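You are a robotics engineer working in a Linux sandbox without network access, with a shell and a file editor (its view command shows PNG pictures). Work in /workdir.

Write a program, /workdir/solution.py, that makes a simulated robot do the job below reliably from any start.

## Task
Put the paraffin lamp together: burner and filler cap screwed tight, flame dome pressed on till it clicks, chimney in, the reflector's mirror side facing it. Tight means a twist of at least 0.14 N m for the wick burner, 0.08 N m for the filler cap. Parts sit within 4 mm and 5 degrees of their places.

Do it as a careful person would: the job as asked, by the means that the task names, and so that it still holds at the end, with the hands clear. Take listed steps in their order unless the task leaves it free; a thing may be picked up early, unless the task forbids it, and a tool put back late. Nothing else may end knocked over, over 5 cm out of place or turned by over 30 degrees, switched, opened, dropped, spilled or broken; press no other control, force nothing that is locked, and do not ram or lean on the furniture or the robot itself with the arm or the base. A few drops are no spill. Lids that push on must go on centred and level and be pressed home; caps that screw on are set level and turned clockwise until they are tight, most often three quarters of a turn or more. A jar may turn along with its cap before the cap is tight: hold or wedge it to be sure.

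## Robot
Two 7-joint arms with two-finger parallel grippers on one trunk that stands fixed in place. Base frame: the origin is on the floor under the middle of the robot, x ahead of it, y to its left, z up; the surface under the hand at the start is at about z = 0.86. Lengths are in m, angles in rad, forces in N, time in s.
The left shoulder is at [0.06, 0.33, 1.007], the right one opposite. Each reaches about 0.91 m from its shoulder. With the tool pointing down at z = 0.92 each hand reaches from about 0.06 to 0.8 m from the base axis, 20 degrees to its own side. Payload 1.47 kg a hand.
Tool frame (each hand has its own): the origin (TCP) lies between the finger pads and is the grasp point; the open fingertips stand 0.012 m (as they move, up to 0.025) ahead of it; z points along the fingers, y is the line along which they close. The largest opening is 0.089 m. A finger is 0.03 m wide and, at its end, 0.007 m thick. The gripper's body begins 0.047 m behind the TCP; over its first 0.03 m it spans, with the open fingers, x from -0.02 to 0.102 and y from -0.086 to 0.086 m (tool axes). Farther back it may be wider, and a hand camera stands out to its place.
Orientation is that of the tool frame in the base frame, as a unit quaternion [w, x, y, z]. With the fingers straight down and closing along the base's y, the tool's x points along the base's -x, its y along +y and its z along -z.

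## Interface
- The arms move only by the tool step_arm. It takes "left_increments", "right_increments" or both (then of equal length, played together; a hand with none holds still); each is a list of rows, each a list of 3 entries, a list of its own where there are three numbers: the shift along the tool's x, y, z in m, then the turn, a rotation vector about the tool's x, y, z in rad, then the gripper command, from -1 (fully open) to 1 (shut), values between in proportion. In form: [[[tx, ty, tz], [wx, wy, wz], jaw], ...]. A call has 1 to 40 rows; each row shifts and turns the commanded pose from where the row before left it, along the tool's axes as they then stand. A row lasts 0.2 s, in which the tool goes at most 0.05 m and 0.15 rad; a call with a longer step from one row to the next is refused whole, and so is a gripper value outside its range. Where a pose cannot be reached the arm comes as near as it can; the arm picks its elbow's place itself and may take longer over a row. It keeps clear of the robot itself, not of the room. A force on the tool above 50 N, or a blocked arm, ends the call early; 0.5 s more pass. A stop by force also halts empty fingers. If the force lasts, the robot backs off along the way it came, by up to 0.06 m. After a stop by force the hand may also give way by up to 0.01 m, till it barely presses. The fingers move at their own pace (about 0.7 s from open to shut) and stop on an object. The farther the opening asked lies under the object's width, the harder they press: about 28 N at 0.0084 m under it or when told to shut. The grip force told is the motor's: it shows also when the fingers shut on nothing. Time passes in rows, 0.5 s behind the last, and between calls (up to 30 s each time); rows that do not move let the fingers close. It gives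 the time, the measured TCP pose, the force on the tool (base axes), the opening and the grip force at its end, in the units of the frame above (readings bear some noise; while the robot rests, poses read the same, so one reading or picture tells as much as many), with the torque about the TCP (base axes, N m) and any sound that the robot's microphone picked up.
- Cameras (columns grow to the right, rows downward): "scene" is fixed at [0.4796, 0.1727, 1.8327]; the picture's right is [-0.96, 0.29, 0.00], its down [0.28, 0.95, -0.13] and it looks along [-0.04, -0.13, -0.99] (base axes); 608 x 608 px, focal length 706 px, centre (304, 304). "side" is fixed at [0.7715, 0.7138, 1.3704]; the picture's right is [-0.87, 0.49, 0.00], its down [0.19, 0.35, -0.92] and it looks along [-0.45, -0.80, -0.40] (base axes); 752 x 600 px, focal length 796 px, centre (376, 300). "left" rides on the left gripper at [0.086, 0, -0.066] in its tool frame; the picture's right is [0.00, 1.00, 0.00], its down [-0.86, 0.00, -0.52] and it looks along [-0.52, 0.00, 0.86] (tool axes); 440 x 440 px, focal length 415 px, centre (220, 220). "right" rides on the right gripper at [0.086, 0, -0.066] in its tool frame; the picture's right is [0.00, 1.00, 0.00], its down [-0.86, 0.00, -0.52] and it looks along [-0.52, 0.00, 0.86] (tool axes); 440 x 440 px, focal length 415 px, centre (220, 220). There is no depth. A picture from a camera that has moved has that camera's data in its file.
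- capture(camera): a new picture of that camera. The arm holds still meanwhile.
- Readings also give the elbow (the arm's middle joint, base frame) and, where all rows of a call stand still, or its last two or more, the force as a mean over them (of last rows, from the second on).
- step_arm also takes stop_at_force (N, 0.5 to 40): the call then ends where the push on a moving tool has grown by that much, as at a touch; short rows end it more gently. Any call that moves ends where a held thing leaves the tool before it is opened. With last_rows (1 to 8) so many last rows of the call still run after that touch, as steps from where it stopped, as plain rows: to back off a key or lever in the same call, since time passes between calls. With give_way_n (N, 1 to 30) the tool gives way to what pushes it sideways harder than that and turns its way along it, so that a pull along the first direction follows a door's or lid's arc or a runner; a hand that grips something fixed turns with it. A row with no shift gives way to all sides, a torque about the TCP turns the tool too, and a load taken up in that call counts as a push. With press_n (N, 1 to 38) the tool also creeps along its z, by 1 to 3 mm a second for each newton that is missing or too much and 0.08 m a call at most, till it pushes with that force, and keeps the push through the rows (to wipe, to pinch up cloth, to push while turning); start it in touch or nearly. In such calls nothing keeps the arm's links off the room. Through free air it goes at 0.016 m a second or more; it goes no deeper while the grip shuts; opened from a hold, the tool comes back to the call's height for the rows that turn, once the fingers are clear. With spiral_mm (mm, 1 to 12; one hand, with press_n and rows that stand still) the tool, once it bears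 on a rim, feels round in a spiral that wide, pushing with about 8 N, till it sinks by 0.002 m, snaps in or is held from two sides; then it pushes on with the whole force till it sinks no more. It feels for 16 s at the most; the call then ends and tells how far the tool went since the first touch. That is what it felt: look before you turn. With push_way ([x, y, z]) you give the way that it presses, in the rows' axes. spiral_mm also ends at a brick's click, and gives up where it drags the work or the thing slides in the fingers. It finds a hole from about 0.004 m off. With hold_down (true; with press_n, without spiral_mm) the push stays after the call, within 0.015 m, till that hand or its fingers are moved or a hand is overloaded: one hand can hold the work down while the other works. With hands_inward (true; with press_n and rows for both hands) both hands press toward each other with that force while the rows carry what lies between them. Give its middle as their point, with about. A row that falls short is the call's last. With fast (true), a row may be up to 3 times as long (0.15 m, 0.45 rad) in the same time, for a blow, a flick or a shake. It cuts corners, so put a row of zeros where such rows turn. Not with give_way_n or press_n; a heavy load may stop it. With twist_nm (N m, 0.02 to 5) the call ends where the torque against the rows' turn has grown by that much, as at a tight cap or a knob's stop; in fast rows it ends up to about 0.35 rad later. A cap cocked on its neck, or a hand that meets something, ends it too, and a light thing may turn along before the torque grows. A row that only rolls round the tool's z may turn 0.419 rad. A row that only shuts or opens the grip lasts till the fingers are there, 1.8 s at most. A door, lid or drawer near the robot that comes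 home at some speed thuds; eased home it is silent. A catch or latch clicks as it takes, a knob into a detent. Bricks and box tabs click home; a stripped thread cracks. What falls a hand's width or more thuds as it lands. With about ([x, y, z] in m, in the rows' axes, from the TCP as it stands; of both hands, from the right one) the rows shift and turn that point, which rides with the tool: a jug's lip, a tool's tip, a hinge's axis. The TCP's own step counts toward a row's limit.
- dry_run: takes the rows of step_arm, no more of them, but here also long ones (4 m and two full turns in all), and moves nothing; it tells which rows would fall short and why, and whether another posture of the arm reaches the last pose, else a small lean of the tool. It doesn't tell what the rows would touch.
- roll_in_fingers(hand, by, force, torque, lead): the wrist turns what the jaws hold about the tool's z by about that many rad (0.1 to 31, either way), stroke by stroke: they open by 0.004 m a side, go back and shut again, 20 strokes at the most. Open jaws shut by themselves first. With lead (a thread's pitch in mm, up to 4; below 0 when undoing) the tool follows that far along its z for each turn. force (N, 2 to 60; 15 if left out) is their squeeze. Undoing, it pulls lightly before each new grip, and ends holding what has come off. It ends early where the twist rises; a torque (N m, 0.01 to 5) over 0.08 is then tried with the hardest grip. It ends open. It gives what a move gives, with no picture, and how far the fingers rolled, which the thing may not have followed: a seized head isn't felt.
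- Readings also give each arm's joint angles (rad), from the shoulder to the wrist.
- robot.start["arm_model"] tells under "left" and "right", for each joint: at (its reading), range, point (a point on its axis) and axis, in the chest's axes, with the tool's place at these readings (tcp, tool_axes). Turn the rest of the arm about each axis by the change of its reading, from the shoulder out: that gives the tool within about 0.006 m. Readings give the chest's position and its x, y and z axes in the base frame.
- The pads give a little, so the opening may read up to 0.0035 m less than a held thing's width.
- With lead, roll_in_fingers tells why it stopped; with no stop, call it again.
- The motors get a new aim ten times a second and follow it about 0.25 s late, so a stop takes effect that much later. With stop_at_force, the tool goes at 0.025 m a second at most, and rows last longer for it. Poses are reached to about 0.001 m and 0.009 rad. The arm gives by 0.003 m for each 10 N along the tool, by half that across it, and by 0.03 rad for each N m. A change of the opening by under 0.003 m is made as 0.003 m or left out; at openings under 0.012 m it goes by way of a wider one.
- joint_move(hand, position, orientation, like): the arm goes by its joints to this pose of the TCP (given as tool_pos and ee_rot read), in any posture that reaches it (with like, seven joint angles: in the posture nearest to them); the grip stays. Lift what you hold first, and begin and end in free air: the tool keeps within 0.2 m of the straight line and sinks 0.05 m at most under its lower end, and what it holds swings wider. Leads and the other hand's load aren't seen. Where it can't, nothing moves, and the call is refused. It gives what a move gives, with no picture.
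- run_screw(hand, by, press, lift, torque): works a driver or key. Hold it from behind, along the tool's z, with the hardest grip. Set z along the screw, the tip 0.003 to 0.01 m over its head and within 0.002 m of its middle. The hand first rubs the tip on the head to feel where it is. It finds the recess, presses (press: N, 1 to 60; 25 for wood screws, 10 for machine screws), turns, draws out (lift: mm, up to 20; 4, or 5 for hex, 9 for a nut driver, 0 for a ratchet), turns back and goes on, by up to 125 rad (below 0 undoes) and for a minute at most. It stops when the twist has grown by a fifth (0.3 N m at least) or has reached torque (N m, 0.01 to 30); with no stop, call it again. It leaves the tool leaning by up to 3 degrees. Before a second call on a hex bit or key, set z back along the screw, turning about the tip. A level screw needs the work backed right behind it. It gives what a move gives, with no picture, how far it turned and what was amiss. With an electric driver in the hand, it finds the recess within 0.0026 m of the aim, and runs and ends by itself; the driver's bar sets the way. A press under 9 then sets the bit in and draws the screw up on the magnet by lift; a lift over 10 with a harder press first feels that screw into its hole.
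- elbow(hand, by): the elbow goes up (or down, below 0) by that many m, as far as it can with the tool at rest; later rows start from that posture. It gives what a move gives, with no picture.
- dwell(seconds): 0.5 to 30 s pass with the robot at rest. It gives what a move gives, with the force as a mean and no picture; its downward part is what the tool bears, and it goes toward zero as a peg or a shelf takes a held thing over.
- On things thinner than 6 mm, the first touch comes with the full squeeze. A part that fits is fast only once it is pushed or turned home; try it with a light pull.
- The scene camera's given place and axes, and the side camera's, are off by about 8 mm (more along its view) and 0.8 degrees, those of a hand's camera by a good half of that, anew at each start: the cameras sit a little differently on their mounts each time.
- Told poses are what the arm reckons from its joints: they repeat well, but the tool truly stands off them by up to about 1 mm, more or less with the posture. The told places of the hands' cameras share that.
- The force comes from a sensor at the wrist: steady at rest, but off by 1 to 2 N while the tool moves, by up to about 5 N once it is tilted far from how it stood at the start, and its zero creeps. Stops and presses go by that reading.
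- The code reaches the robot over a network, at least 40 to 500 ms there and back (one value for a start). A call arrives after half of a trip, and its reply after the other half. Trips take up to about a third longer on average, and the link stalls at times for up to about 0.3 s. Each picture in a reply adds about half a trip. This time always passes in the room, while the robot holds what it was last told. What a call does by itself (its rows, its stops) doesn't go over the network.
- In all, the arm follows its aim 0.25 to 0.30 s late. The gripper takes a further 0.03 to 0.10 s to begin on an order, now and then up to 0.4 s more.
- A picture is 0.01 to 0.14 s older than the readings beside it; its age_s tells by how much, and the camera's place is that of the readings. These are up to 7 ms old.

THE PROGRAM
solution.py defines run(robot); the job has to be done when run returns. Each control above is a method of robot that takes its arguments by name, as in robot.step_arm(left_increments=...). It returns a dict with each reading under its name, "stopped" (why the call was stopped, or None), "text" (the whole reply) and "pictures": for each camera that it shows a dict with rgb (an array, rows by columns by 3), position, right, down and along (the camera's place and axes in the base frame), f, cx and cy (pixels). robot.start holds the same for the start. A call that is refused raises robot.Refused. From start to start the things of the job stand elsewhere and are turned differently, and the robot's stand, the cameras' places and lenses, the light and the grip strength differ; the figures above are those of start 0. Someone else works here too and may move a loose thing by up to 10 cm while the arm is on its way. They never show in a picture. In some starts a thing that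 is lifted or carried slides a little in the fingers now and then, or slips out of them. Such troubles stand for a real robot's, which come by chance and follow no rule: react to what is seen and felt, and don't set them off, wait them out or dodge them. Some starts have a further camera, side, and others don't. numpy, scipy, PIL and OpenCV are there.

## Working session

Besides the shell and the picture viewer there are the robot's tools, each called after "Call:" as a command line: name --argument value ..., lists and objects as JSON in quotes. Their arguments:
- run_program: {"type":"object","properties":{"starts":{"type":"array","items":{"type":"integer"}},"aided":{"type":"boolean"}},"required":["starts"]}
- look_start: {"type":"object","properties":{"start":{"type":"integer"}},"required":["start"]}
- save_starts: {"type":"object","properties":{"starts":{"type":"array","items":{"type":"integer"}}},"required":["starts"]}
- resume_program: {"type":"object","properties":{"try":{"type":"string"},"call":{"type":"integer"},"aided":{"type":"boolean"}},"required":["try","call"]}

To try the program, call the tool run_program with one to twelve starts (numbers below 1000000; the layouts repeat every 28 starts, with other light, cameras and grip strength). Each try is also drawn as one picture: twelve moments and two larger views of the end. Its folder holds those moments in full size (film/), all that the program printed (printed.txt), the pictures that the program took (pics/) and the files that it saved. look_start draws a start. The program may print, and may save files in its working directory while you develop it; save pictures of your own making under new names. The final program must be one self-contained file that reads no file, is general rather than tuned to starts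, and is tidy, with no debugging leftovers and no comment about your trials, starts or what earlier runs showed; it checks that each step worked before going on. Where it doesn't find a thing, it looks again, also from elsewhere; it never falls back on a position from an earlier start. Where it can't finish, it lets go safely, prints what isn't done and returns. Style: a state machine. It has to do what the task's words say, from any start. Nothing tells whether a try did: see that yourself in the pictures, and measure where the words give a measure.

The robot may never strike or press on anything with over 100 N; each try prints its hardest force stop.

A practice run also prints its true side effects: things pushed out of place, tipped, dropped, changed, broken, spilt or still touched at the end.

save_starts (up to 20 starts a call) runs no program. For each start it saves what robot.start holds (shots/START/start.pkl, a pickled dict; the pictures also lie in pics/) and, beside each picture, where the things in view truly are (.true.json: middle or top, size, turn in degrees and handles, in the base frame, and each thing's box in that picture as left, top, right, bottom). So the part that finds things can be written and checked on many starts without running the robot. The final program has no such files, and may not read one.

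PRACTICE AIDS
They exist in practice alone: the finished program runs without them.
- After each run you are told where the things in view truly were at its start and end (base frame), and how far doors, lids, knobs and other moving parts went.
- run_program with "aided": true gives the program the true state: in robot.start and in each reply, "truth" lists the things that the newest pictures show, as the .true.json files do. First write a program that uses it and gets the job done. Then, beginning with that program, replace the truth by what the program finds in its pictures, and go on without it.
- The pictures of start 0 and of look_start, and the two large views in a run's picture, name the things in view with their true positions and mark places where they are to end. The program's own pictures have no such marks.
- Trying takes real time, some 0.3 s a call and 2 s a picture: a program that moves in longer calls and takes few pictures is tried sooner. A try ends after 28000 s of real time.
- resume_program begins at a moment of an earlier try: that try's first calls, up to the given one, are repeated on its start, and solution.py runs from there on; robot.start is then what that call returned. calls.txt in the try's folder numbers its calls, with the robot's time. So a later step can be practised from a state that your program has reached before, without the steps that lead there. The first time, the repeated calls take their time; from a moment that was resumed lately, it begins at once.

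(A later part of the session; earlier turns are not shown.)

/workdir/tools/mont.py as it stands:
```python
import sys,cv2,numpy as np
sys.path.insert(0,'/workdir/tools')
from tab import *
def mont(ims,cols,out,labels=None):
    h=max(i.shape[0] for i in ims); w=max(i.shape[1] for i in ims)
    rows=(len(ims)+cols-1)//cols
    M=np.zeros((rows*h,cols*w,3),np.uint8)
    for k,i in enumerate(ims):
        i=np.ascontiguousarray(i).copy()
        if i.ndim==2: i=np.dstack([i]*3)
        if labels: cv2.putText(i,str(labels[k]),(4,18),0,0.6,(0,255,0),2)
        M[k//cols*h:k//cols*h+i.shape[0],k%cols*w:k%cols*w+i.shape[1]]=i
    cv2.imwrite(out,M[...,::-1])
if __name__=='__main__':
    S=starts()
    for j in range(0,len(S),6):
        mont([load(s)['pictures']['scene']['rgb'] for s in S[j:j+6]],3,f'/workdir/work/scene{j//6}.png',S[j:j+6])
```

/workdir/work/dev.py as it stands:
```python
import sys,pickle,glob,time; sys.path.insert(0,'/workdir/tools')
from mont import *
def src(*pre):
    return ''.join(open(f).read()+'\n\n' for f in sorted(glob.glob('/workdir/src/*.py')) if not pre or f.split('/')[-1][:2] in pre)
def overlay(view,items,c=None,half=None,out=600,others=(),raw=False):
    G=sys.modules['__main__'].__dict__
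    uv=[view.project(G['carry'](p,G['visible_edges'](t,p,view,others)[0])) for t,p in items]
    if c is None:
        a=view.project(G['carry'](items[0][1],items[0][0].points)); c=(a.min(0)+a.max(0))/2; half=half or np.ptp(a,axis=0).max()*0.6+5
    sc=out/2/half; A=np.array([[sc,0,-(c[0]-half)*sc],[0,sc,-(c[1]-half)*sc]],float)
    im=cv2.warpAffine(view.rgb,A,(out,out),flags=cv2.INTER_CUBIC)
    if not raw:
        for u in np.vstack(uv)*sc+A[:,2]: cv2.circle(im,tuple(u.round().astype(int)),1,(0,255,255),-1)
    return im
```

```bash
cd /workdir && cat src/70_job.py; cat work/devwrap.py; cat build.py; cat work/rp.py
```

```text
# --------------------------------------------------------------------------
# The job
# --------------------------------------------------------------------------

class Job:
    """The state machine: each state is a method that returns the next one, or raises Trouble."""
    SETBACKS = 7
    TOUCH, RESISTS = 4.0, 0.1
    FEELERS = [STILL] + [yaw(angle)[:3, 0] * 1.9 * MM for angle in circle(6)[[0, 3, 1, 4, 2, 5]]]

    def __init__(self, robot):
        self.bench = Bench()
        self.rig = Rig(robot, self.bench)
        self.eyes, self.planner = Eyes(self.rig, self.bench), Planner(self.rig, self.bench)
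        self.part = self.hand = self.plan = self.spot = None
        self.way_out = []
        self.setbacks, self.tries = Counter(), 0

    def run(self):
        state = self.calibrate
        while state:
            try:
                state = state()
            except Trouble as trouble:
                print(f"Setback: {trouble}.")
                self.setbacks[self.part] += 1
                state = self.report if self.setbacks[self.part] > self.SETBACKS + 3 else self.recover

    def remaining(self):
        """The parts that are still to be done and can be."""
        given_up = [part for part in self.bench.parts if self.setbacks[part] >= self.SETBACKS]
        return [part for part in self.bench.parts if not part.done and part not in given_up and part.host not in given_up]

    def goal(self):
        return self.part.place() if self.spot is None else self.spot

    def is_tight_fit(self):
        """Whether the part goes to its seat or its stand, not just down on a level spot."""
        return self.spot is None or any(np.allclose(self.spot, stand) for stand in self.bench.stands(self.part))

    def park(self):
        for hand in sorted(HANDS, key=lambda hand: hand == self.hand):
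            self.rig.park(hand)

    def back_out(self):
        while self.way_out:
            self.rig.slide(self.hand, self.way_out.pop())

    def come_to(self, hand, posture, opening):
        self.hand = hand
        self.rig.park(OTHER[hand])
        self.rig.grip(hand, opening)
        self.rig.travel(hand, posture)

    def go_in(self, tool):
        """From a standoff, feels the way in to a pose at the part."""
        rig, hand = self.rig, self.hand
        rig.slide(hand, tool @ shift(0, 0, -Planner.STANDOFF))
        self.way_out = [rig.aim[hand]]
        if rig.slide(hand, tool, 0.005, self.TOUCH + 1) and norm(rig.tool(hand)[:3, 3] - tool[:3, 3]) > 2.5 * MM:
            raise Trouble(f"the hand met something on its way to the {self.part.name}")

    # States: finding and choosing

    def calibrate(self):
        self.park()
        self.eyes.calibrate()
        return self.survey

    def survey(self):
        wanted = self.remaining()
        if not wanted:
            return self.finish
        self.part = part = wanted[0]
        self.park()
        self.eyes.survey(wanted)
        if part.pose is None and not self.eyes.search(part):
            raise Trouble(f"the {part.name} is not to be found")
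        sideways, height, angle = part.misfit(part.pose, part.place())
        if part.mounted or (sideways < 2.5 * MM and height < 2.5 * MM and angle < 0.06):
            part.mounted, part.pose = True, part.place()
            return self.fasten
        return self.choose

    def choose(self):
        part, bench, views = self.part, self.bench, []
        for trust in (1, 1, 1, 0.5, 0.25):
            bench.clutter.rebuild(bench.things(), trust)
            self.plan = self.planner.plan(part)
            if self.plan:
                return self.pick
            views.append(self.eyes.visit([part.cloud()], 0.3, views, slopes=(25, 40, 55), skip=[part]))
        raise Trouble(f"no hand can get at the {part.name}")

    # States: moving a part

    def pick(self):
        rig, part, (_, hand, grasp, move, self.spot) = self.rig, self.part, self.plan
        self.come_to(hand, move.joints[0], grasp.width + PICK_GAP)
        offset = self.eyes.confirm(part, hand)
        if offset is None or norm(offset) > 8 * MM:
            part.pose = None
            raise Trouble(f"the {part.name} has been moved")
        closing = move.path[2][:3, 1]
        offset = (offset @ closing) * closing * [1, 1, 0]
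        part.pose = shift(offset) @ part.pose
        self.go_in(shift(offset) @ move.path[2])
        rig.grip(hand, 0)
        if abs(rig.width(hand) - grasp.width) > min(5 * MM, 0.8 * grasp.width):
            rig.grip(hand, grasp.width + PICK_GAP)
            part.pose = None
            raise Trouble(f"the fingers missed the {part.name}")
        part.pose = rig.tool(hand) @ inv(grasp.pose)
        rig.hold(hand, part, grasp.width)
        self.way_out = [shift(Planner.RISE * UP) @ rig.aim[hand]]
        self.back_out()
        self.tries = 0
        return self.carry

    def carry(self):
        move = self.planner.put(self.hand, self.goal())
        if not move:
            raise Trouble(f"the {self.part.name} cannot be set down as it is held")
        self.come_to(self.hand, move.joints[-1], 0)
        return self.align if self.is_tight_fit() else self.lower

    def align(self):
        part, before = self.part, self.goal()
        self.eyes.measure_load(self.hand, before, part.host if self.spot is None else self.bench.board)
        if self.spot is not None:
            self.spot, = self.bench.stands(part)
        sideways, _, angle = part.misfit(part.pose, self.goal())
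        self.tries += 1
        if self.tries > 4:
            raise Trouble(f"the {part.name} does not go in")
        return self.carry if sideways > 0.012 or angle > 0.15 else self.lower

    def lower(self):
        """Lowers the part by touch; where it lands on a rim, it tries again a little to each side."""
        rig, hand, part, goal = self.rig, self.hand, self.part, self.goal()
        if part.is_round:
            goal = shift(goal[:3, 3]) @ swing(part.pose[:3, 2], goal[:3, 2]) @ shift(-part.pose[:3, 3]) @ part.pose
        tool = goal @ rig.load[hand].grasp.pose
        self.way_out, hover = [shift(Planner.RISE * UP) @ tool], Planner.RISE - 0.005
        for offset in self.FEELERS:
            rig.slide(hand, shift(offset + hover * UP) @ tool)
            rig.slide(hand, shift(offset - 6 * MM * UP) @ tool, 0.003, self.TOUCH)
            height = rig.tool(hand)[2, 3] - tool[2, 3]
            if height < (3.8 * MM if self.is_tight_fit() else 0.015):
                return self.release
            hover = height + 3.5 * MM
        self.back_out()
        return self.align

    def release(self):
        rig, hand, part = self.rig, self.hand, self.part
        width = rig.load[hand].grasp.width
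        rig.unload(hand)
        rig.relax(hand, max(width + DROP_GAP, 0.015))
        self.way_out = [rig.aim[hand] @ shift(0, 0, -Planner.STANDOFF)]
        self.back_out()
        if self.spot is not None:
            pose, part.pose = part.pose, None
            self.eyes.inspect(part, pose)
            return self.survey
        part.mounted, part.pose = True, part.place()
        return self.fasten

    # States: fastening

    def fasten(self):
        if self.part.fastened:
            return self.check
        return self.screw if self.part.thread else self.press if self.part.clicks else self.check

    def stand_over(self, tip, width, gap):
        """Brings a hand over the mounted part; gives the pose at the part and the turn that is free from there."""
        part, bench = self.part, self.bench
        stroke = self.planner.stroke(part, tip, width, gap)
        if not stroke:
            raise Trouble(f"there is no room to fasten the {part.name}")
        self.come_to(stroke.hand, stroke.joints, width + gap)
        before = part.pose
        bench.move_tank(self.eyes.follow(bench.tank, [self.eyes.look(stroke.hand)]))
        offset = (part.pose - before)[:3, 3] * [1, 1, 0]
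        if norm(offset) > 0.01:
            raise Trouble("the tank has been moved")
        return shift(offset) @ stroke.tool, stroke.span

    def screw(self):
        """Runs the thread down stroke by stroke until it resists, then tightens it by the measured twist."""
        rig, part, thread, width = self.rig, self.part, self.part.thread, self.part.grasps[0].width
        top, span = self.stand_over(thread.tip, width, DROP_GAP)
        self.go_in(top)
        hand, push, turned, twist = self.hand, shift(5 * MM * UP), 0.0, 0.0

        def sunk(angle):
            return min(angle * PITCH / (2 * np.pi), part.travel) * UP

        while turned < 30 and twist < thread.aim:
            rig.wind_back(hand, top @ shift(sunk(turned)), width + DROP_GAP)
            zero, angle = rig.torque(hand)[2], 0.0
            if twist < self.RESISTS:
                angle = rig.wind(hand, push[:3, 3], sunk(turned + span) - sunk(turned), span, self.RESISTS)
            else:
                rig.grip(hand, 0)
            for _ in range(25):
                if angle > span - 0.02 or twist >= thread.aim:
                    break
                angle += 0.035
                rig.slide(hand, top @ shift(sunk(turned + angle)) @ push @ yaw(angle))
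                twist = rig.torque(hand)[2] - zero
            turned += angle
        rig.relax(hand, width + DROP_GAP)
        self.way_out = [rig.aim[hand] @ shift(0, 0, -Planner.STANDOFF)]
        self.back_out()
        if twist < 1.4 * thread.needed:
            raise Trouble(f"the {part.name} does not get tight")
        part.fastened, part.pose = True, part.host.pose @ part.seat
        return self.check

    def press(self):
        """Presses on the dome with the fingertips, harder step by step, until it clicks."""
        rig, part = self.rig, self.part
        top, _ = self.stand_over(part.points[:, 2].max() + 4 * MM, 0.008, 0.0)
        self.go_in(top)
        hand = self.hand
        zero, rig.sounds = rig.force(hand)[2], []
        for depth in np.arange(0.008, 0.05, 0.003):
            rig.rows(hand, [((inv(rig.aim[hand]) @ top @ shift(depth * UP))[:3, 3], STILL, 0.008)])
            if rig.sounds or rig.force(hand)[2] - zero > 40:
                break
        part.fastened = bool(rig.sounds)
        self.back_out()
        if not part.fastened:
            part.mounted, part.pose = False, None
            raise Trouble(f"the {part.name} did not click")
        return self.check

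    def check(self):
        part = self.part
        seen = self.eyes.measure_seated(part)
        sideways, height, angle = part.misfit(part.pose, part.host.pose @ part.seat)
        if not seen or sideways > 3 * MM or height > 2.5 * MM or angle > 0.075:
            part.mounted, part.fastened, part.pose = False, False, None
            raise Trouble(f"the {part.name} does not sit right")
        part.done = True
        return self.survey

    # States: ending

    def recover(self):
        """Backs out of the trouble, and finds a place for a part that is still held."""
        rig, hand = self.rig, self.hand
        if not self.eyes.palettes:
            return self.calibrate if self.setbacks[None] < 3 else self.finish
        if hand and not rig.load[hand] and rig.jaws[hand] == 0:
            rig.relax(hand, max(rig.width(hand) + DROP_GAP, 0.015))
        self.back_out()
        if not hand or not rig.load[hand]:
            return self.survey
        self.tries, part = 0, self.part
        if self.setbacks[part] > self.SETBACKS:
            return self.let_go
        as_held = part.resting(shift(-part.pose[:3, 3]) @ part.pose)
        for self.spot in self.planner.rests(part) + [shift(spot) @ as_held for spot in self.bench.free_spots(part)]:
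            if self.planner.put(hand, self.spot):
                return self.carry
        return self.let_go

    def let_go(self):
        """The last resort: lowers the load straight down until it rests on something, and opens the fingers."""
        rig, hand = self.rig, self.hand
        self.way_out, width = [rig.aim[hand]], rig.width(hand)
        rig.slide(hand, shift((TABLE - self.part.cloud()[:, 2].min() - 0.01) * UP) @ rig.aim[hand], 0.005, self.TOUCH)
        rig.unload(hand)
        self.part.pose = None
        rig.grip(hand, width + PICK_GAP)
        self.back_out()
        return self.survey

    def finish(self):
        self.park()
        return self.report

    def report(self):
        missing = [part.name for part in self.bench.parts if not part.done]
        print("Not done: " + ", ".join(missing) + "." if missing else "The lamp is together.")


def run(robot):
    Job(robot).run()


# ======================= development wrapper =======================
import pickle as _pk, time as _tm, traceback as _tb, os as _os
np.set_printoptions(precision=4, suppress=True, linewidth=200)
_D = dict(truth={}, n=0, job=None, log=[], t0=_tm.time())
_NAMES = {'chimney': 'lamp chimney', 'reflector': 'lamp reflector', 'tank': 'lamp tank', 'board': 'lamp board'}
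def _say(*a): print('%6.1f' % _D['job'].rig.reading['time_s'], *a, flush=True)
def _err(thing, pose=None):
    pose = thing.pose if pose is None else pose
    if pose is None: return 'none'
    t = _D['truth'].get(_NAMES.get(thing.name, thing.name)); c = thing.centre(pose)
    s = 'at %s tilt %.1f' % (c.round(4), np.degrees(np.arccos(np.clip(pose[2, 2], -1, 1))))
    return s + (' | err %s tt %s' % (((c - t['centre']) * 1000).round(1), t.get('tilt')) if t else '')
class _Robot:
    def __init__(s, r): s.r = r; s.start = r.start; s.Refused = r.Refused
    def __getattr__(s, k):
        f = getattr(s.r, k)
        def g(**a):
            try: o = f(**a)
            except s.r.Refused as e: _say('   REFUSED', k, str(e)[:200]); raise
            _D['n'] += 1
            if k == 'capture':
                for t in o.get('truth') or []: _D['truth'][t['name']] = t
            if o.get('stopped') or o.get('heard'): print('%6.1f' % o['time_s'], '   #%d' % _D['n'], k, 'stop:', ('TOUCH' if 'as was asked' in str(o.get('stopped')) else 'TWIST' if 'torque grew' in str(o.get('stopped')) else o.get('stopped')), 'heard:', o.get('heard'), flush=True)
            if k != 'capture': _D['log'].append((_D['n'], k, a, {x: y for x, y in o.items() if x not in ('pictures', 'truth', 'text')}))
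            else: _D['pic'] = o
            return o
        return g
def _wrap(cls, name, after):
    f = getattr(cls, name)
    def g(self, *a, **k):
        r = f(self, *a, **k)
        try: after(self, r, *a, **k)
        except Exception: _tb.print_exc()
        return r
    g.__name__ = name; setattr(cls, name, g)
def _world():
    j = _D['job']; b = j.bench
    return dict(things={t.name: dict(pose=t.pose, held=t.held, mounted=getattr(t, 'mounted', 0), fastened=getattr(t, 'fastened', 0), done=getattr(t, 'done', 0)) for t in (b.board, b.tank, *b.parts)},
                mounts={c: m.change.copy() for c, m in j.eyes.mounts.items()}, palettes={c: (p.board, p.table) for c, p in j.eyes.palettes.items()},
                reading={x: y for x, y in j.rig.reading.items() if x not in ('pictures', 'truth', 'text')}, truth=dict(_D['truth']),
                load={h: l and (l.part.name, tuple(l.grasp)) for h, l in j.rig.load.items()})
def _looked(self, view, camera):
    view.n = _D['n']; _os.makedirs('views', exist_ok=True)
    _pk.dump(dict(n=view.n, camera=camera, state=_D.get('state'), pic=_D['pic']['pictures'][camera], **_world()), open('views/%04d.pkl' % view.n, 'wb'))
_wrap(Eyes, 'look', _looked)
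_wrap(Eyes, 'calibrate', lambda s, r: (_say('  tank', _err(s.bench.tank), 'yaw %.2f' % np.degrees(rotation_vector(s.bench.tank.pose)[2])), [_say('  mount', c, (m.change * 1000).round(1)) for c, m in s.mounts.items()]))
_wrap(Eyes, 'shows', lambda s, r, p, pose, views: _say('  shows', p.name, r, [(v.n, round(float(sighting(p, pose, [v], s.bench.things([p])).agreement), 2)) for v in views], _err(p, pose)))
_wrap(Eyes, 'inspect', lambda s, r, p, pose: r or _say('  rejected', p.name, '#%d' % _D['n'], _err(p, pose)))
_wrap(Eyes, 'confirm', lambda s, r, p, h: _say('  confirm', '#%d' % _D['n'], None if r is None else (r * 1000).round(1), _err(p)))
_wrap(Eyes, 'measure', lambda s, r, p, g, views, host: _say('  measure', r, [(v.n, round(float(sighting(p, p.pose, [v], s.bench.things()).agreement), 2)) for v in views], 'misfit', (np.array(p.misfit(p.pose, host.pose @ (STAND if host is s.bench.board else p.seat))) * [1000, 1000, 57.3]).round(1), _err(p), '| tank', _err(s.bench.tank).split('|')[-1]))
_wrap(Eyes, 'is_still_there', lambda s, r, p, v: r or _say('  gone', p.name, v.n))
_wrap(Planner, 'plan', lambda s, r, p, *a, **k: _say('  plan', r and (r.hand, round(float(r.cost), 1), 'tool tilt %.0f' % np.degrees(np.arccos(-r.pick.path[2][2, 2])), 'lean %.0f' % np.degrees(np.arccos(-r.grasp.pose[2, 2])), round(r.grasp.width, 4), None if r.spot is None else r.spot[:3, 3].round(2))))
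_wrap(Planner, 'stroke', lambda s, r, *a: _say('  stroke', r and (r.hand, round(float(r.span), 2))))
_wrap(Rig, 'relax', lambda s, r, h, o: _D['state'] == 'screw' and _say('  twists', [x[3][h + '_wrist_torque'][2] for x in _D['log'][-16:]]))
_wrap(Rig, 'hold', lambda s, r, h, p, w: _say('  hold', h, s.width(h), 'part in tool', (inv(s.load[h].grasp.pose)[:3, 3] * 1000).round(1), inv(s.load[h].grasp.pose)[:3, 2].round(3)))
def _state(name):
    f = getattr(Job, name)
    def g(self):
        _D['state'] = name; _say(name.upper(), self.part and self.part.name, '#%d' % _D['n'], '(%.0f s real)' % (_tm.time() - _D['t0']))
        if name in ('choose', 'report'): _pk.dump(dict(empty=np.packbits(self.bench.clutter.empty), **_world()), open('state%04d.pkl' % _D['n'], 'wb'))
        if name == 'release': _say('  height %.1f' % (1000 * (self.part.pose[2, 3] - self.goal()[2, 3])), self.rig.force(self.hand))
        if name in _STOP and (_STOP[name] is None or self.part.name == _STOP[name]): return None
        return f(self)
    g.__name__ = name; setattr(Job, name, g)
for _n in _STATES: _state(_n)
def run(robot):
    _D['job'] = job = Job(_Robot(robot))
    try: job.run()
    except Exception: print(_tb.format_exc())
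    _pk.dump(_D['log'], open('calls.pkl', 'wb'))
import sys,glob,re
parts=[open(f).read().strip('\n') for f in sorted(glob.glob('/workdir/src/*.py'))]
code='\n\n\n'.join(parts)+'\n'
if len(sys.argv)>1:
    job=code[code.index('    # States'):]
    states=[n for n in re.findall(r'    def (\w+)\(self\):',job) if n not in('goal','is_tight_fit')]
    code+=f'\n_STOP = {sys.argv[1]}\n_STATES = {states}\n'+open('/workdir/work/devwrap.py').read()
open('/workdir/solution.py','w').write(code); compile(code,'s','exec'); print(code.count('\n'),'lines')
from dev import *
exec(src())
np.set_printoptions(precision=4,suppress=True,linewidth=200)
import glob
class R:
    class Refused(Exception): pass
def rundir(r): return sorted(glob.glob('/workdir/runs/%s'%(r.replace('_','_start') if '_' in r else r+'*')))[0]
def restore(j,d):
    b=j.bench; j.rig.reading=d['reading']
    for t in (b.board,b.tank,*b.parts):
        for k,x in d['things'][t.name].items(): setattr(t,k,x)
    for c,m in d['mounts'].items(): j.eyes.mounts[c].change=m.copy()
    for c,(bo,ta) in d['palettes'].items():
        p=Palette.__new__(Palette); p.board,p.table=bo,ta; j.eyes.palettes[c]=p
    for h,l in d['load'].items(): j.rig.load[h]=l and Load([p for p in b.parts if p.name==l[0]][0],Grasp(*l[1]))
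    for h in HANDS: j.rig.aim[h]=j.rig.tool(h)
    if 'empty' in d: b.clutter.empty=np.unpackbits(d['empty'])[:b.clutter.empty.size].reshape(b.clutter.empty.shape)>0; b.clutter.rebuild(b.things())
def job(r):
    rb=R(); s=int(rundir(r).split('start')[-1]); rb.start=load(s%28 if s%28!=3 else 31); return Job(rb)
def rec(r,n): return pickle.load(open(rundir(r)+'/views/%04d.pkl'%n,'rb'))
def view(j,r,n,sort=False):
    d=rec(r,n); restore(j,d); rig=j.rig
    v=View(d['pic'],j.eyes.mounts[d['camera']],[(Gripper.at(rig.width(h)),rig.tool(h)) for h in HANDS],np.vstack([rig.balls(h) for h in HANDS])); v.n=n; v.d=d; v.camera=d['camera']
    if sort: v.masks=j.eyes.palettes[d['camera']].sort(v,j.bench.board)
    return v
def calls(r): return pickle.load(open(rundir(r)+'/calls.pkl','rb'))
if __name__=='__main__':
    r=sys.argv[1]; j=job(r); ims=[]; N=eval(sys.argv[2])
    for n in N:
        v=view(j,r,n); T=j.bench.things()
        ims.append(overlay(v,[(t,t.pose) for t in T],np.array(v.rgb.shape[:2])/2,v.rgb.shape[0]/2,out=int(sys.argv[4]) if len(sys.argv)>4 else 600,others=T,raw=len(sys.argv)>5))
    mont(ims,int(sys.argv[3]) if len(sys.argv)>3 else 3,'m.png',N)
```

```bash
cd /workdir && cut -c1-210 runs/015_start5/printed.txt | head -90
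```

```text
   0.0 CALIBRATE None #0 (1 s real)
  64.6   tank at [0.4972 0.0748 0.9123] tilt 0.0 | err [ 0.2 -0.2 -0.7] tt 0 yaw -0.14
  64.6   mount left [ -4.8  -1.4  -5.2 -12.1  -1.2  -4.2]
  64.6   mount right [ 0.8 -1.4 -4.9 -2.9  1.1 -9.7]
  64.6   mount scene [-2.4 -8.2  3.2 -7.7  4.9  5.3]
  64.6 SURVEY None #39 (142 s real)
  96.9   shows chimney True [(46, 0.6), (50, 0.58)] at [0.4994 0.4189 0.8877] tilt 96.4 | err [ 0.4 -1.1  0.7] tt 96
 111.0   shows reflector False [(53, 0.31), (56, 0.65)] at [0.5948 0.2288 0.9497] tilt 1.9 | err [-0.2 -1.2 -0.3] tt 2
 120.7   shows reflector True [(56, 0.65), (60, 0.67)] at [0.5954 0.228  0.9509] tilt 2.4 | err [ 0.4 -2.   0.9] tt 2
 132.7   rejected wick burner #66 at [ 0.6093 -0.0617  0.8985] tilt 0.0 | err [61.3 26.3  0.5] tt 0
 139.7    REFUSED joint_move it found no way there; nothing moved
 141.6    REFUSED joint_move it found no way there; nothing moved
 142.9    REFUSED joint_move it found no way there; nothing moved
 144.2    REFUSED joint_move it found no way there; nothing moved
Setback: the left arm refused a move.
 144.2 RECOVER wick burner #71 (300 s real)
 144.2 SURVEY wick burner #71 (300 s real)
 168.7   shows wick burner True [(81, 0.71), (85, 0.67)] at [ 0.5503 -0.0897  0.8984] tilt 0.1 | err [ 2.3 -1.7  0.4] tt 0
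Setback: no hand can get a view.
 168.7 RECOVER wick burner #85 (350 s real)
 168.7 SURVEY wick burner #85 (350 s real)
Setback: no hand can get a view.
 179.0 RECOVER wick burner #90 (369 s real)
 179.0 SURVEY wick burner #90 (369 s real)
Setback: no hand can get a view.
 179.0 RECOVER wick burner #91 (373 s real)
 179.0 SURVEY wick burner #91 (373 s real)
Setback: no hand can get a view.
 179.0 RECOVER wick burner #92 (377 s real)
 179.0 SURVEY wick burner #92 (377 s real)
Setback: no hand can get a view.
 179.0 RECOVER wick burner #93 (381 s real)
 179.0 SURVEY wick burner #93 (381 s real)
Setback: no hand can get a view.
 179.0 RECOVER wick burner #94 (385 s real)
 179.0 SURVEY wick burner #94 (385 s real)
 198.7   shows filler cap True [(99, 0.72), (103, 0.71)] at [0.6533 0.0602 0.8738] tilt 32.0 | err [-1.7 -0.8 -1.2] tt 33
 198.7 CHOOSE filler cap #103 (423 s real)
 198.7   plan ('left', 2.1, 'tool tilt 13', 'lean 45', 0.0266, None)
 198.7 PICK filler cap #103 (425 s real)
 206.7   confirm #107 [-0.5  0.6 -0. ] at [0.6533 0.0602 0.8738] tilt 32.0 | err [-1.7 -0.8 -1.2] tt 33
 212.0   hold left 0.0268 part in tool [-17.7  -0.   26.9] [ 0.707  0.    -0.707]
 213.5 CARRY filler cap #111 (454 s real)
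 216.9 ALIGN filler cap #113 (464 s real)
 225.5   measure True [(115, 0.7), (119, 0.32), (122, 0.31)] misfit [ 1.1 52.1 11.8] at [0.4966 0.0164 0.9876] tilt 11.8 | err [-1.4 -0.6 -0.4] tt 0 | tank  err [-0.8 -1.1 -0.7] tt 0
 225.5   hold left 0.0268 part in tool [-18.1  -0.2  24.2] [ 0.836 -0.023 -0.548]
 225.5 CARRY filler cap #122 (496 s real)
 232.6 ALIGN filler cap #125 (512 s real)
 243.3   measure True [(127, 0.69), (132, 0.29), (135, 0.32)] misfit [ 0.5 50.4  0.3] at [0.4966 0.0153 0.9861] tilt 0.3 | err [-0.4 -1.7  0.1] tt 12 | tank  err [-0.4 -1.2 -0.7] tt 0
 243.3   hold left 0.0268 part in tool [-17.9   0.5  24.1] [ 0.836 -0.023 -0.548]
 243.3 LOWER filler cap #135 (545 s real)
 250.0    #137 step_arm stop: TOUCH heard: None
 250.0 RELEASE filler cap #137 (563 s real)
 250.0   height 0.5 [ 0.1 -0.2  0.7]
 253.0 FASTEN filler cap #139 (569 s real)
 253.0 SCREW filler cap #139 (569 s real)
 253.0   stroke ('left', 4.6)
 320.3    #158 step_arm stop: TWIST heard: None
Setback: the left hand did not get through: None.
 321.2 RECOVER filler cap #159 (750 s real)
 324.3 SURVEY filler cap #161 (755 s real)
 329.9 FASTEN filler cap #165 (765 s real)
 329.9 SCREW filler cap #165 (765 s real)
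 329.9   stroke ('left', 4.6)
 345.1    #173 step_arm stop: TWIST heard: None
 347.2   twists [0.02, 0.13, 0.0, -0.01, 0.0, 0.0, 0.0, 0.0, 0.01, 0.01, 0.0, 0.0, 0.0, -0.1, 0.16, 0.01]
 349.1 CHECK filler cap #176 (802 s real)
 359.9   measure True [(180, 0.57), (184, 0.58)] misfit [0.5 0.5 0. ] at [0.4962 0.0157 0.9362] tilt 0.0 | err [-0.8 -0.3 -0.8] tt 0 | tank  err [-0.5 -0.6 -0.7] tt 0
 359.9 SURVEY filler cap #184 (824 s real)
 366.6 CHOOSE reflector #188 (833 s real)
 366.6   plan ('left', 0.4, 'tool tilt 2', 'lean 0', 0.0065, None)
 366.6 PICK reflector #188 (833 s real)
 373.9   confirm #193 [-0.6  1.7 -0.1] at [0.5954 0.228  0.9509] tilt 2.4 | err [ 0.4 -2.   0.9] tt 2
 380.1   hold left 0.006 part in tool [ -0.   -7.5 157.7] [ 0.  0. -1.]
 381.6 CARRY reflector #197 (856 s real)
 383.9 ALIGN reflector #199 (861 s real)
 400.4   measure True [(201, 0.42), (206, 0.81), (210, 0.64)] misfit [ 3.3 44.7  2.4] at [0.5537 0.0731 1.05  ] tilt 2.1 | err [-0.3 -1.9 -0. ] tt 2 | tank  err [-0.4 -0.8 -0.7] tt 0
 400.4   hold left 0.006 part in tool [ -2.6  -6.6 157.7] [ 0.034 -0.013 -0.999]
 400.4 LOWER reflector #210 (900 s real)
 410.1    #212 step_arm stop: TOUCH heard: None
 410.1 RELEASE reflector #212 (917 s real)
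 410.1   height -0.3 [ 0.3 -0.3  0.2]
 413.0 FASTEN reflector #214 (923 s real)
 413.0 CHECK reflector #214 (923 s real)
 429.3   measure True [(220, 0.7), (224, 0.38)] misfit [ 2.2 -1.8  0.1] at [0.5505 0.0743 1.0034] tilt 0.0 | err [-1.5 -0.7 -0.6] tt 2 | tank  err [-1.5  0.  -0.7] tt 0
 429.3 SURVEY reflector #224 (947 s real)
 429.3 FINISH reflector #224 (947 s real)
 436.2 REPORT reflector #226 (954 s real)
Not done: wick burner, flame dome, chimney.
```

```bash
cd /workdir/work && OMP_NUM_THREADS=1 python rp.py 015_5 "[115,119,122,127,132,135]" 3 520 && cat dev.py
```

```text
import sys,pickle,glob,time; sys.path.insert(0,'/workdir/tools')
from mont import *
def src(*pre):
    return ''.join(open(f).read()+'\n\n' for f in sorted(glob.glob('/workdir/src/*.py')) if not pre or f.split('/')[-1][:2] in pre)
def overlay(view,items,c=None,half=None,out=600,others=(),raw=False):
    G=sys.modules['__main__'].__dict__
    uv=[view.project(G['carry'](p,G['visible_edges'](t,p,view,others)[0])) for t,p in items]
    if c is None:
        a=view.project(G['carry'](items[0][1],items[0][0].points)); c=(a.min(0)+a.max(0))/2; half=half or np.ptp(a,axis=0).max()*0.6+5
    sc=out/2/half; A=np.array([[sc,0,-(c[0]-half)*sc],[0,sc,-(c[1]-half)*sc]],float)
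    im=cv2.warpAffine(view.rgb,A,(out,out),flags=cv2.INTER_CUBIC)
    if not raw:
        for u in np.vstack(uv)*sc+A[:,2]: cv2.circle(im,tuple(u.round().astype(int)),1,(0,255,255),-1)
    return im
```

```bash
cd /workdir && cut -c1-190 runs/015_start4/printed.txt | head -120
```

```text
   0.0 CALIBRATE None #0 (1 s real)
  65.3   tank at [ 0.5473 -0.025   0.9124] tilt 0.0 | err [ 0.3 -0.  -0.7] tt 0 yaw -0.01
  65.3   mount left [ 1.1 -0.2  1.7  0.9  3.4 -5.7]
  65.3   mount right [-2.5  1.9  2.2 -5.2  8.3 -0.8]
  65.3   mount scene [ -4.1  -7.8   9.7  -0.5 -12.8  -1. ]
  65.3 SURVEY None #39 (111 s real)
  97.2   shows chimney True [(47, 0.49), (50, 0.43)] at [ 0.4589 -0.178   0.9549] tilt 0.3 | err [-0.1 -0.   0.9] tt 0
 112.3   shows reflector False [(53, 0.61), (56, 0.25)] at [0.6441 0.1263 0.9496] tilt 9.7 | err [-0.9 -3.7 -0.4] tt 2
 120.1   shows reflector True [(56, 0.36), (59, 0.66)] at [0.6436 0.1308 0.9493] tilt 2.5 | err [-1.4  0.8 -0.7] tt 2
 137.1   shows wick burner True [(63, 0.65), (67, 0.65)] at [ 0.7162 -0.1191  0.8918] tilt 18.3 | err [ 0.2  2.9 -0.2] tt 18
Setback: no hand can get a view.
 137.1 RECOVER wick burner #67 (281 s real)
 137.1 SURVEY wick burner #67 (281 s real)
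Setback: no hand can get a view.
 147.2 RECOVER wick burner #72 (298 s real)
 147.2 SURVEY wick burner #72 (298 s real)
Setback: no hand can get a view.
 147.2 RECOVER wick burner #73 (303 s real)
 147.2 SURVEY wick burner #73 (303 s real)
Setback: no hand can get a view.
 147.2 RECOVER wick burner #74 (310 s real)
 147.2 SURVEY wick burner #74 (310 s real)
Setback: no hand can get a view.
 147.2 RECOVER wick burner #75 (314 s real)
 147.2 SURVEY wick burner #75 (314 s real)
Setback: no hand can get a view.
 147.2 RECOVER wick burner #76 (321 s real)
 147.2 SURVEY wick burner #76 (321 s real)
Setback: no hand can get a view.
 147.2 RECOVER wick burner #77 (326 s real)
 147.2 SURVEY wick burner #77 (326 s real)
 171.7   shows filler cap True [(82, 0.62), (86, 0.66)] at [0.4851 0.1127 0.8805] tilt 0.3 | err [ 0.1  0.7 -0.5] tt 0
 171.7 CHOOSE filler cap #86 (353 s real)
 171.7   plan ('right', 2.0, 'tool tilt 0', 'lean 0', 0.0266, None)
 171.7 PICK filler cap #86 (360 s real)
 189.9   confirm #94 [-0.5 -0.7  0. ] at [0.4851 0.1127 0.8805] tilt 0.3 | err [ 0.1  0.7 -0.5] tt 0
Setback: the fingers missed the filler cap.
 198.2 RECOVER filler cap #98 (399 s real)
 199.9 SURVEY filler cap #99 (402 s real)
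 219.8   shows filler cap True [(107, 0.69), (111, 0.58)] at [0.5387 0.1119 0.8804] tilt 0.6 | err [-0.3  0.9 -0.6] tt 0
 219.8 CHOOSE filler cap #111 (437 s real)
 219.8   plan ('right', 2.2, 'tool tilt 1', 'lean 0', 0.0266, None)
 219.8 PICK filler cap #111 (440 s real)
 236.4   confirm #118 [-0.2 -0.1  0.1] at [0.5387 0.1119 0.8804] tilt 0.6 | err [-0.3  0.9 -0.6] tt 0
 242.9   hold right 0.0268 part in tool [-0.   0.  31.8] [-0. -0. -1.]
 244.5 CARRY filler cap #122 (484 s real)
 247.3 ALIGN filler cap #124 (492 s real)
 270.5   measure True [(126, 0.54), (132, 0.47), (136, 0.5)] misfit [ 0.2 51.1  0.2] at [ 0.5467 -0.0832  0.9868] tilt 0.2 | err [-0.3 -0.2 -0.2] tt 1 | tank  err [-0.4 -0.2 -0.7] tt 0
 270.5   hold right 0.0268 part in tool [-0.4 -0.3 31.2] [-0. -0. -1.]
 270.5 LOWER filler cap #136 (555 s real)
 277.8    #138 step_arm stop: TOUCH heard: None
 277.8 RELEASE filler cap #138 (574 s real)
 277.8   height -0.2 [-0.1 -0.1  0.4]
 280.8 FASTEN filler cap #140 (578 s real)
 280.8 SCREW filler cap #140 (578 s real)
 280.8   stroke ('right', 4.6)
 350.6    #158 step_arm stop: TWIST heard: None
Setback: the right hand did not get through: None.
 351.5 RECOVER filler cap #159 (751 s real)
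 354.8 SURVEY filler cap #161 (759 s real)
 361.4 FASTEN filler cap #165 (771 s real)
 361.4 SCREW filler cap #165 (771 s real)
 361.4   stroke ('right', 4.6)
 377.9    #174 step_arm stop: TWIST heard: None
 383.1   twists [0.0, 0.0, 0.0, 0.0, -0.01, 0.01, -0.01, 0.0, 0.0, 0.0, -0.12, 0.15, 0.15, 0.14, 0.44, 0.0]
 385.1 CHECK filler cap #180 (816 s real)
 396.9   measure True [(184, 0.46), (188, 0.52)] misfit [0.2 0.6 0. ] at [ 0.5468 -0.0833  0.9363] tilt 0.0 | err [-0.2 -0.3  0.3] tt 0 | tank  err [-0.1 -0.5 -0.7] tt 0
 396.9 SURVEY filler cap #188 (839 s real)
 404.4 CHOOSE reflector #192 (853 s real)
 404.4   plan ('left', 0.5, 'tool tilt 32', 'lean 30', 0.0065, None)
 404.4 PICK reflector #192 (853 s real)
 413.5   confirm #197 [2.3 4.2 0. ] at [0.6436 0.1308 0.9493] tilt 2.5 | err [-1.4  0.8 -0.7] tt 2
 420.3   hold left 0.006 part in tool [-52.5  -7.5 143.6] [ 0.5    0.    -0.866]
 421.9 CARRY reflector #201 (881 s real)
 424.4 ALIGN reflector #203 (886 s real)
 441.8   measure True [(205, 0.5), (210, 0.54), (215, 0.59)] misfit [34.2 50.6 16.7] at [ 0.6038 -0.0378  1.0525] tilt 16.7 | err [ -0.2 -10.8   1.5] tt 2 | tank  err [-0.6 -0.7 -0.7] tt 0
 441.8   hold left 0.006 part in tool [-19.8  -5.9 156. ] [ 0.234 -0.015 -0.972]
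 441.8 CARRY reflector #215 (931 s real)
 456.2 ALIGN reflector #220 (956 s real)
 475.2   measure True [(222, 0.53), (226, 0.6), (231, 0.39)] misfit [ 1.2 45.1  0.3] at [ 0.6037 -0.0246  1.0503] tilt 0.1 | err [ 0.7 -9.6 -1.7] tt 19 | tank  err [-1.3 -0.2 -0.7] tt 0
 475.2   hold left 0.006 part in tool [-20.9  -6.2 155.4] [ 0.234 -0.015 -0.972]
 475.2 LOWER reflector #231 (995 s real)
 485.3 RELEASE reflector #233 (1011 s real)
 485.3   height -3.2 [0.3 0.8 2.5]
 488.4 FASTEN reflector #235 (1018 s real)
 488.4 CHECK reflector #235 (1018 s real)
 503.3   measure False [(240, 0.14), (244, 0.0)] misfit [8.8 4.5 2. ] at [ 0.6006 -0.0194  1.0097] tilt 1.5 | err [-148.4  187.6  118.7] tt 76 | tank  err [-0.1  0.1 -0.7] tt 0
Setback: the reflector does not sit right.
 503.3 RECOVER reflector #244 (1046 s real)
 503.3 SURVEY reflector #244 (1046 s real)
 522.6   rejected reflector #253 at [0.6482 0.1305 0.9505] tilt 0.0 | err [-100.8  337.5   59.5] tt 76
 533.8   rejected reflector #259 at [ 0.5242 -0.0143  0.9419] tilt 84.7 | err [-224.8  192.7   50.9] tt 76
 546.9   rejected reflector #265 at [ 0.5202 -0.0362  0.9416] tilt 83.8 | err [-228.8  170.8   50.6] tt 76
 552.6   rejected reflector #268 at [ 0.6039 -0.0251  1.0052] tilt 0.0 | err [-145.1  181.9  114.2] tt 76
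 564.9   rejected reflector #274 at [0.6482 0.1305 0.9505] tilt 0.0 | err [-100.8  337.5   59.5] tt 76
 569.7   rejected reflector #277 at [ 0.533  -0.0004  0.9463] tilt 75.1 | err [-216.   206.6   55.3] tt 76
 574.0   rejected reflector #280 at [ 0.5323 -0.0012  0.9462] tilt 73.9 | err [-216.7  205.8   55.2] tt 76
 578.8   rejected reflector #283 at [ 0.6039 -0.0251  1.0052] tilt 0.0 | err [-145.1  181.9  114.2] tt 76
 590.5   rejected reflector #289 at [0.6482 0.1305 0.9505] tilt 0.0 | err [-100.8  337.5   59.5] tt 76
 595.0   rejected reflector #292 at [ 0.5566 -0.0195  0.9446] tilt 63.4 | err [-192.4  187.5   53.6] tt 76
 599.4   rejected reflector #295 at [ 0.5542 -0.0245  0.9448] tilt 67.3 | err [-194.8  182.5   53.8] tt 76
 604.5   rejected reflector #298 at [ 0.6039 -0.0251  1.0052] tilt 0.0 | err [-145.1  181.9  114.2] tt 76
 613.7   rejected reflector #304 at [0.6482 0.1305 0.9505] tilt 0.0 | err [-100.8  337.5   59.5] tt 76
 618.9   rejected reflector #307 at [ 0.6039 -0.0251  1.0052] tilt 0.0 | err [-145.1  181.9  114.2] tt 76
 628.9   rejected reflector #313 at [0.6482 0.1305 0.9505] tilt 0.0 | err [-100.8  337.5   59.5] tt 76
 633.3   rejected reflector #316 at [ 0.6039 -0.0251  1.0052] tilt 0.0 | err [-145.1  181.9  114.2] tt 76
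 643.2   rejected reflector #322 at [0.6482 0.1305 0.9505] tilt 0.0 | err [-100.8  337.5   59.5] tt 76
 647.5   rejected reflector #325 at [ 0.6039 -0.0251  1.0052] tilt 0.0 | err [-145.1  181.9  114.2] tt 76
 657.9   rejected reflector #331 at [0.6482 0.1305 0.9505] tilt 0.0 | err [-100.8  337.5   59.5] tt 76
 662.4   rejected reflector #334 at [ 0.6039 -0.0251  1.0052] tilt 0.0 | err [-145.1  181.9  114.2] tt 76
Setback: the reflector is not to be found.
 662.4 RECOVER reflector #334 (1359 s real)
 662.4 SURVEY reflector #334 (1359 s real)
 678.3   rejected reflector #341 at [0.6482 0.1305 0.9505] tilt 0.0 | err [-100.8  337.5   59.5] tt 76
 688.7   rejected reflector #347 at [ 0.5241 -0.0144  0.9421] tilt 84.6 | err [-224.9  192.6   51.1] tt 76
 702.4   rejected reflector #353 at [ 0.5201 -0.036   0.9418] tilt 83.9 | err [-228.9  171.    50.8] tt 76
 708.5   rejected reflector #356 at [ 0.6039 -0.0251  1.0052] tilt 0.0 | err [-145.1  181.9  114.2] tt 76
 720.9   rejected reflector #362 at [0.6482 0.1305 0.9505] tilt 0.0 | err [-100.8  337.5   59.5] tt 76
 725.4   rejected reflector #365 at [0.5355 0.0036 0.9472] tilt 80.8 | err [-213.5  210.6   56.2] tt 76
 729.8   rejected reflector #368 at [ 0.5376 -0.008   0.9464] tilt 76.2 | err [-211.4  199.    55.4] tt 76
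```

View /workdir/work/m.png

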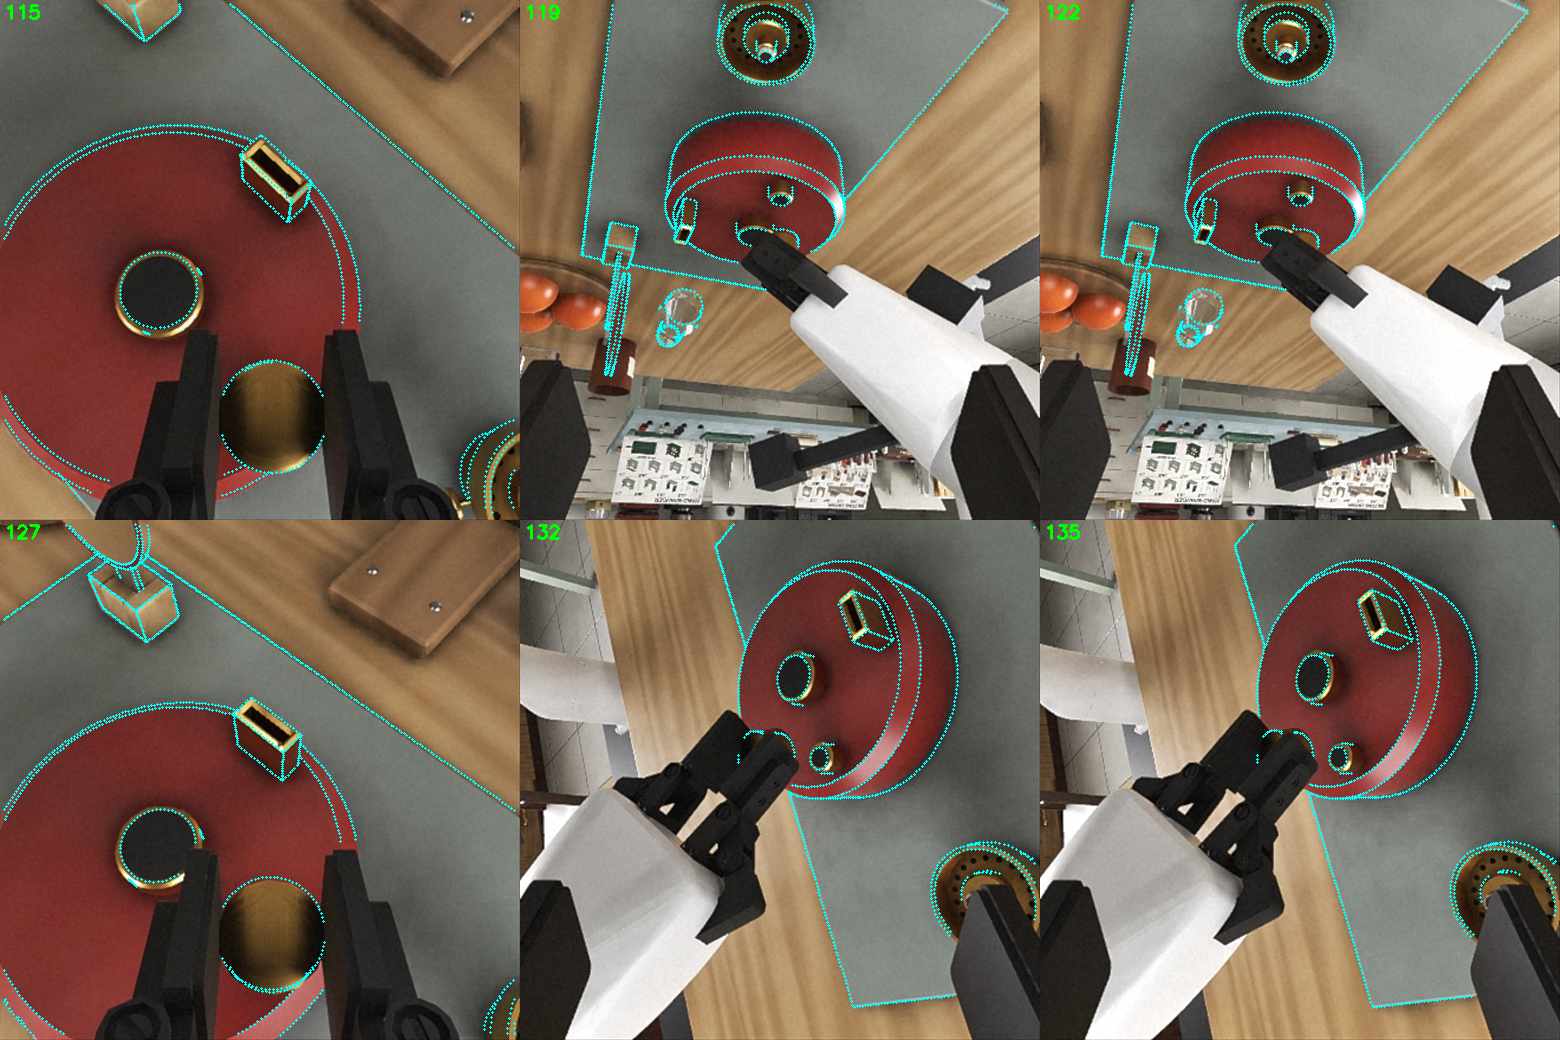

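```bash
cd /workdir/work && OMP_NUM_THREADS=1 python rp.py 015_4 "[205,210,215,222,226,231]" 3 520 && cp m.png m2.png
```

```text
(no output)
```

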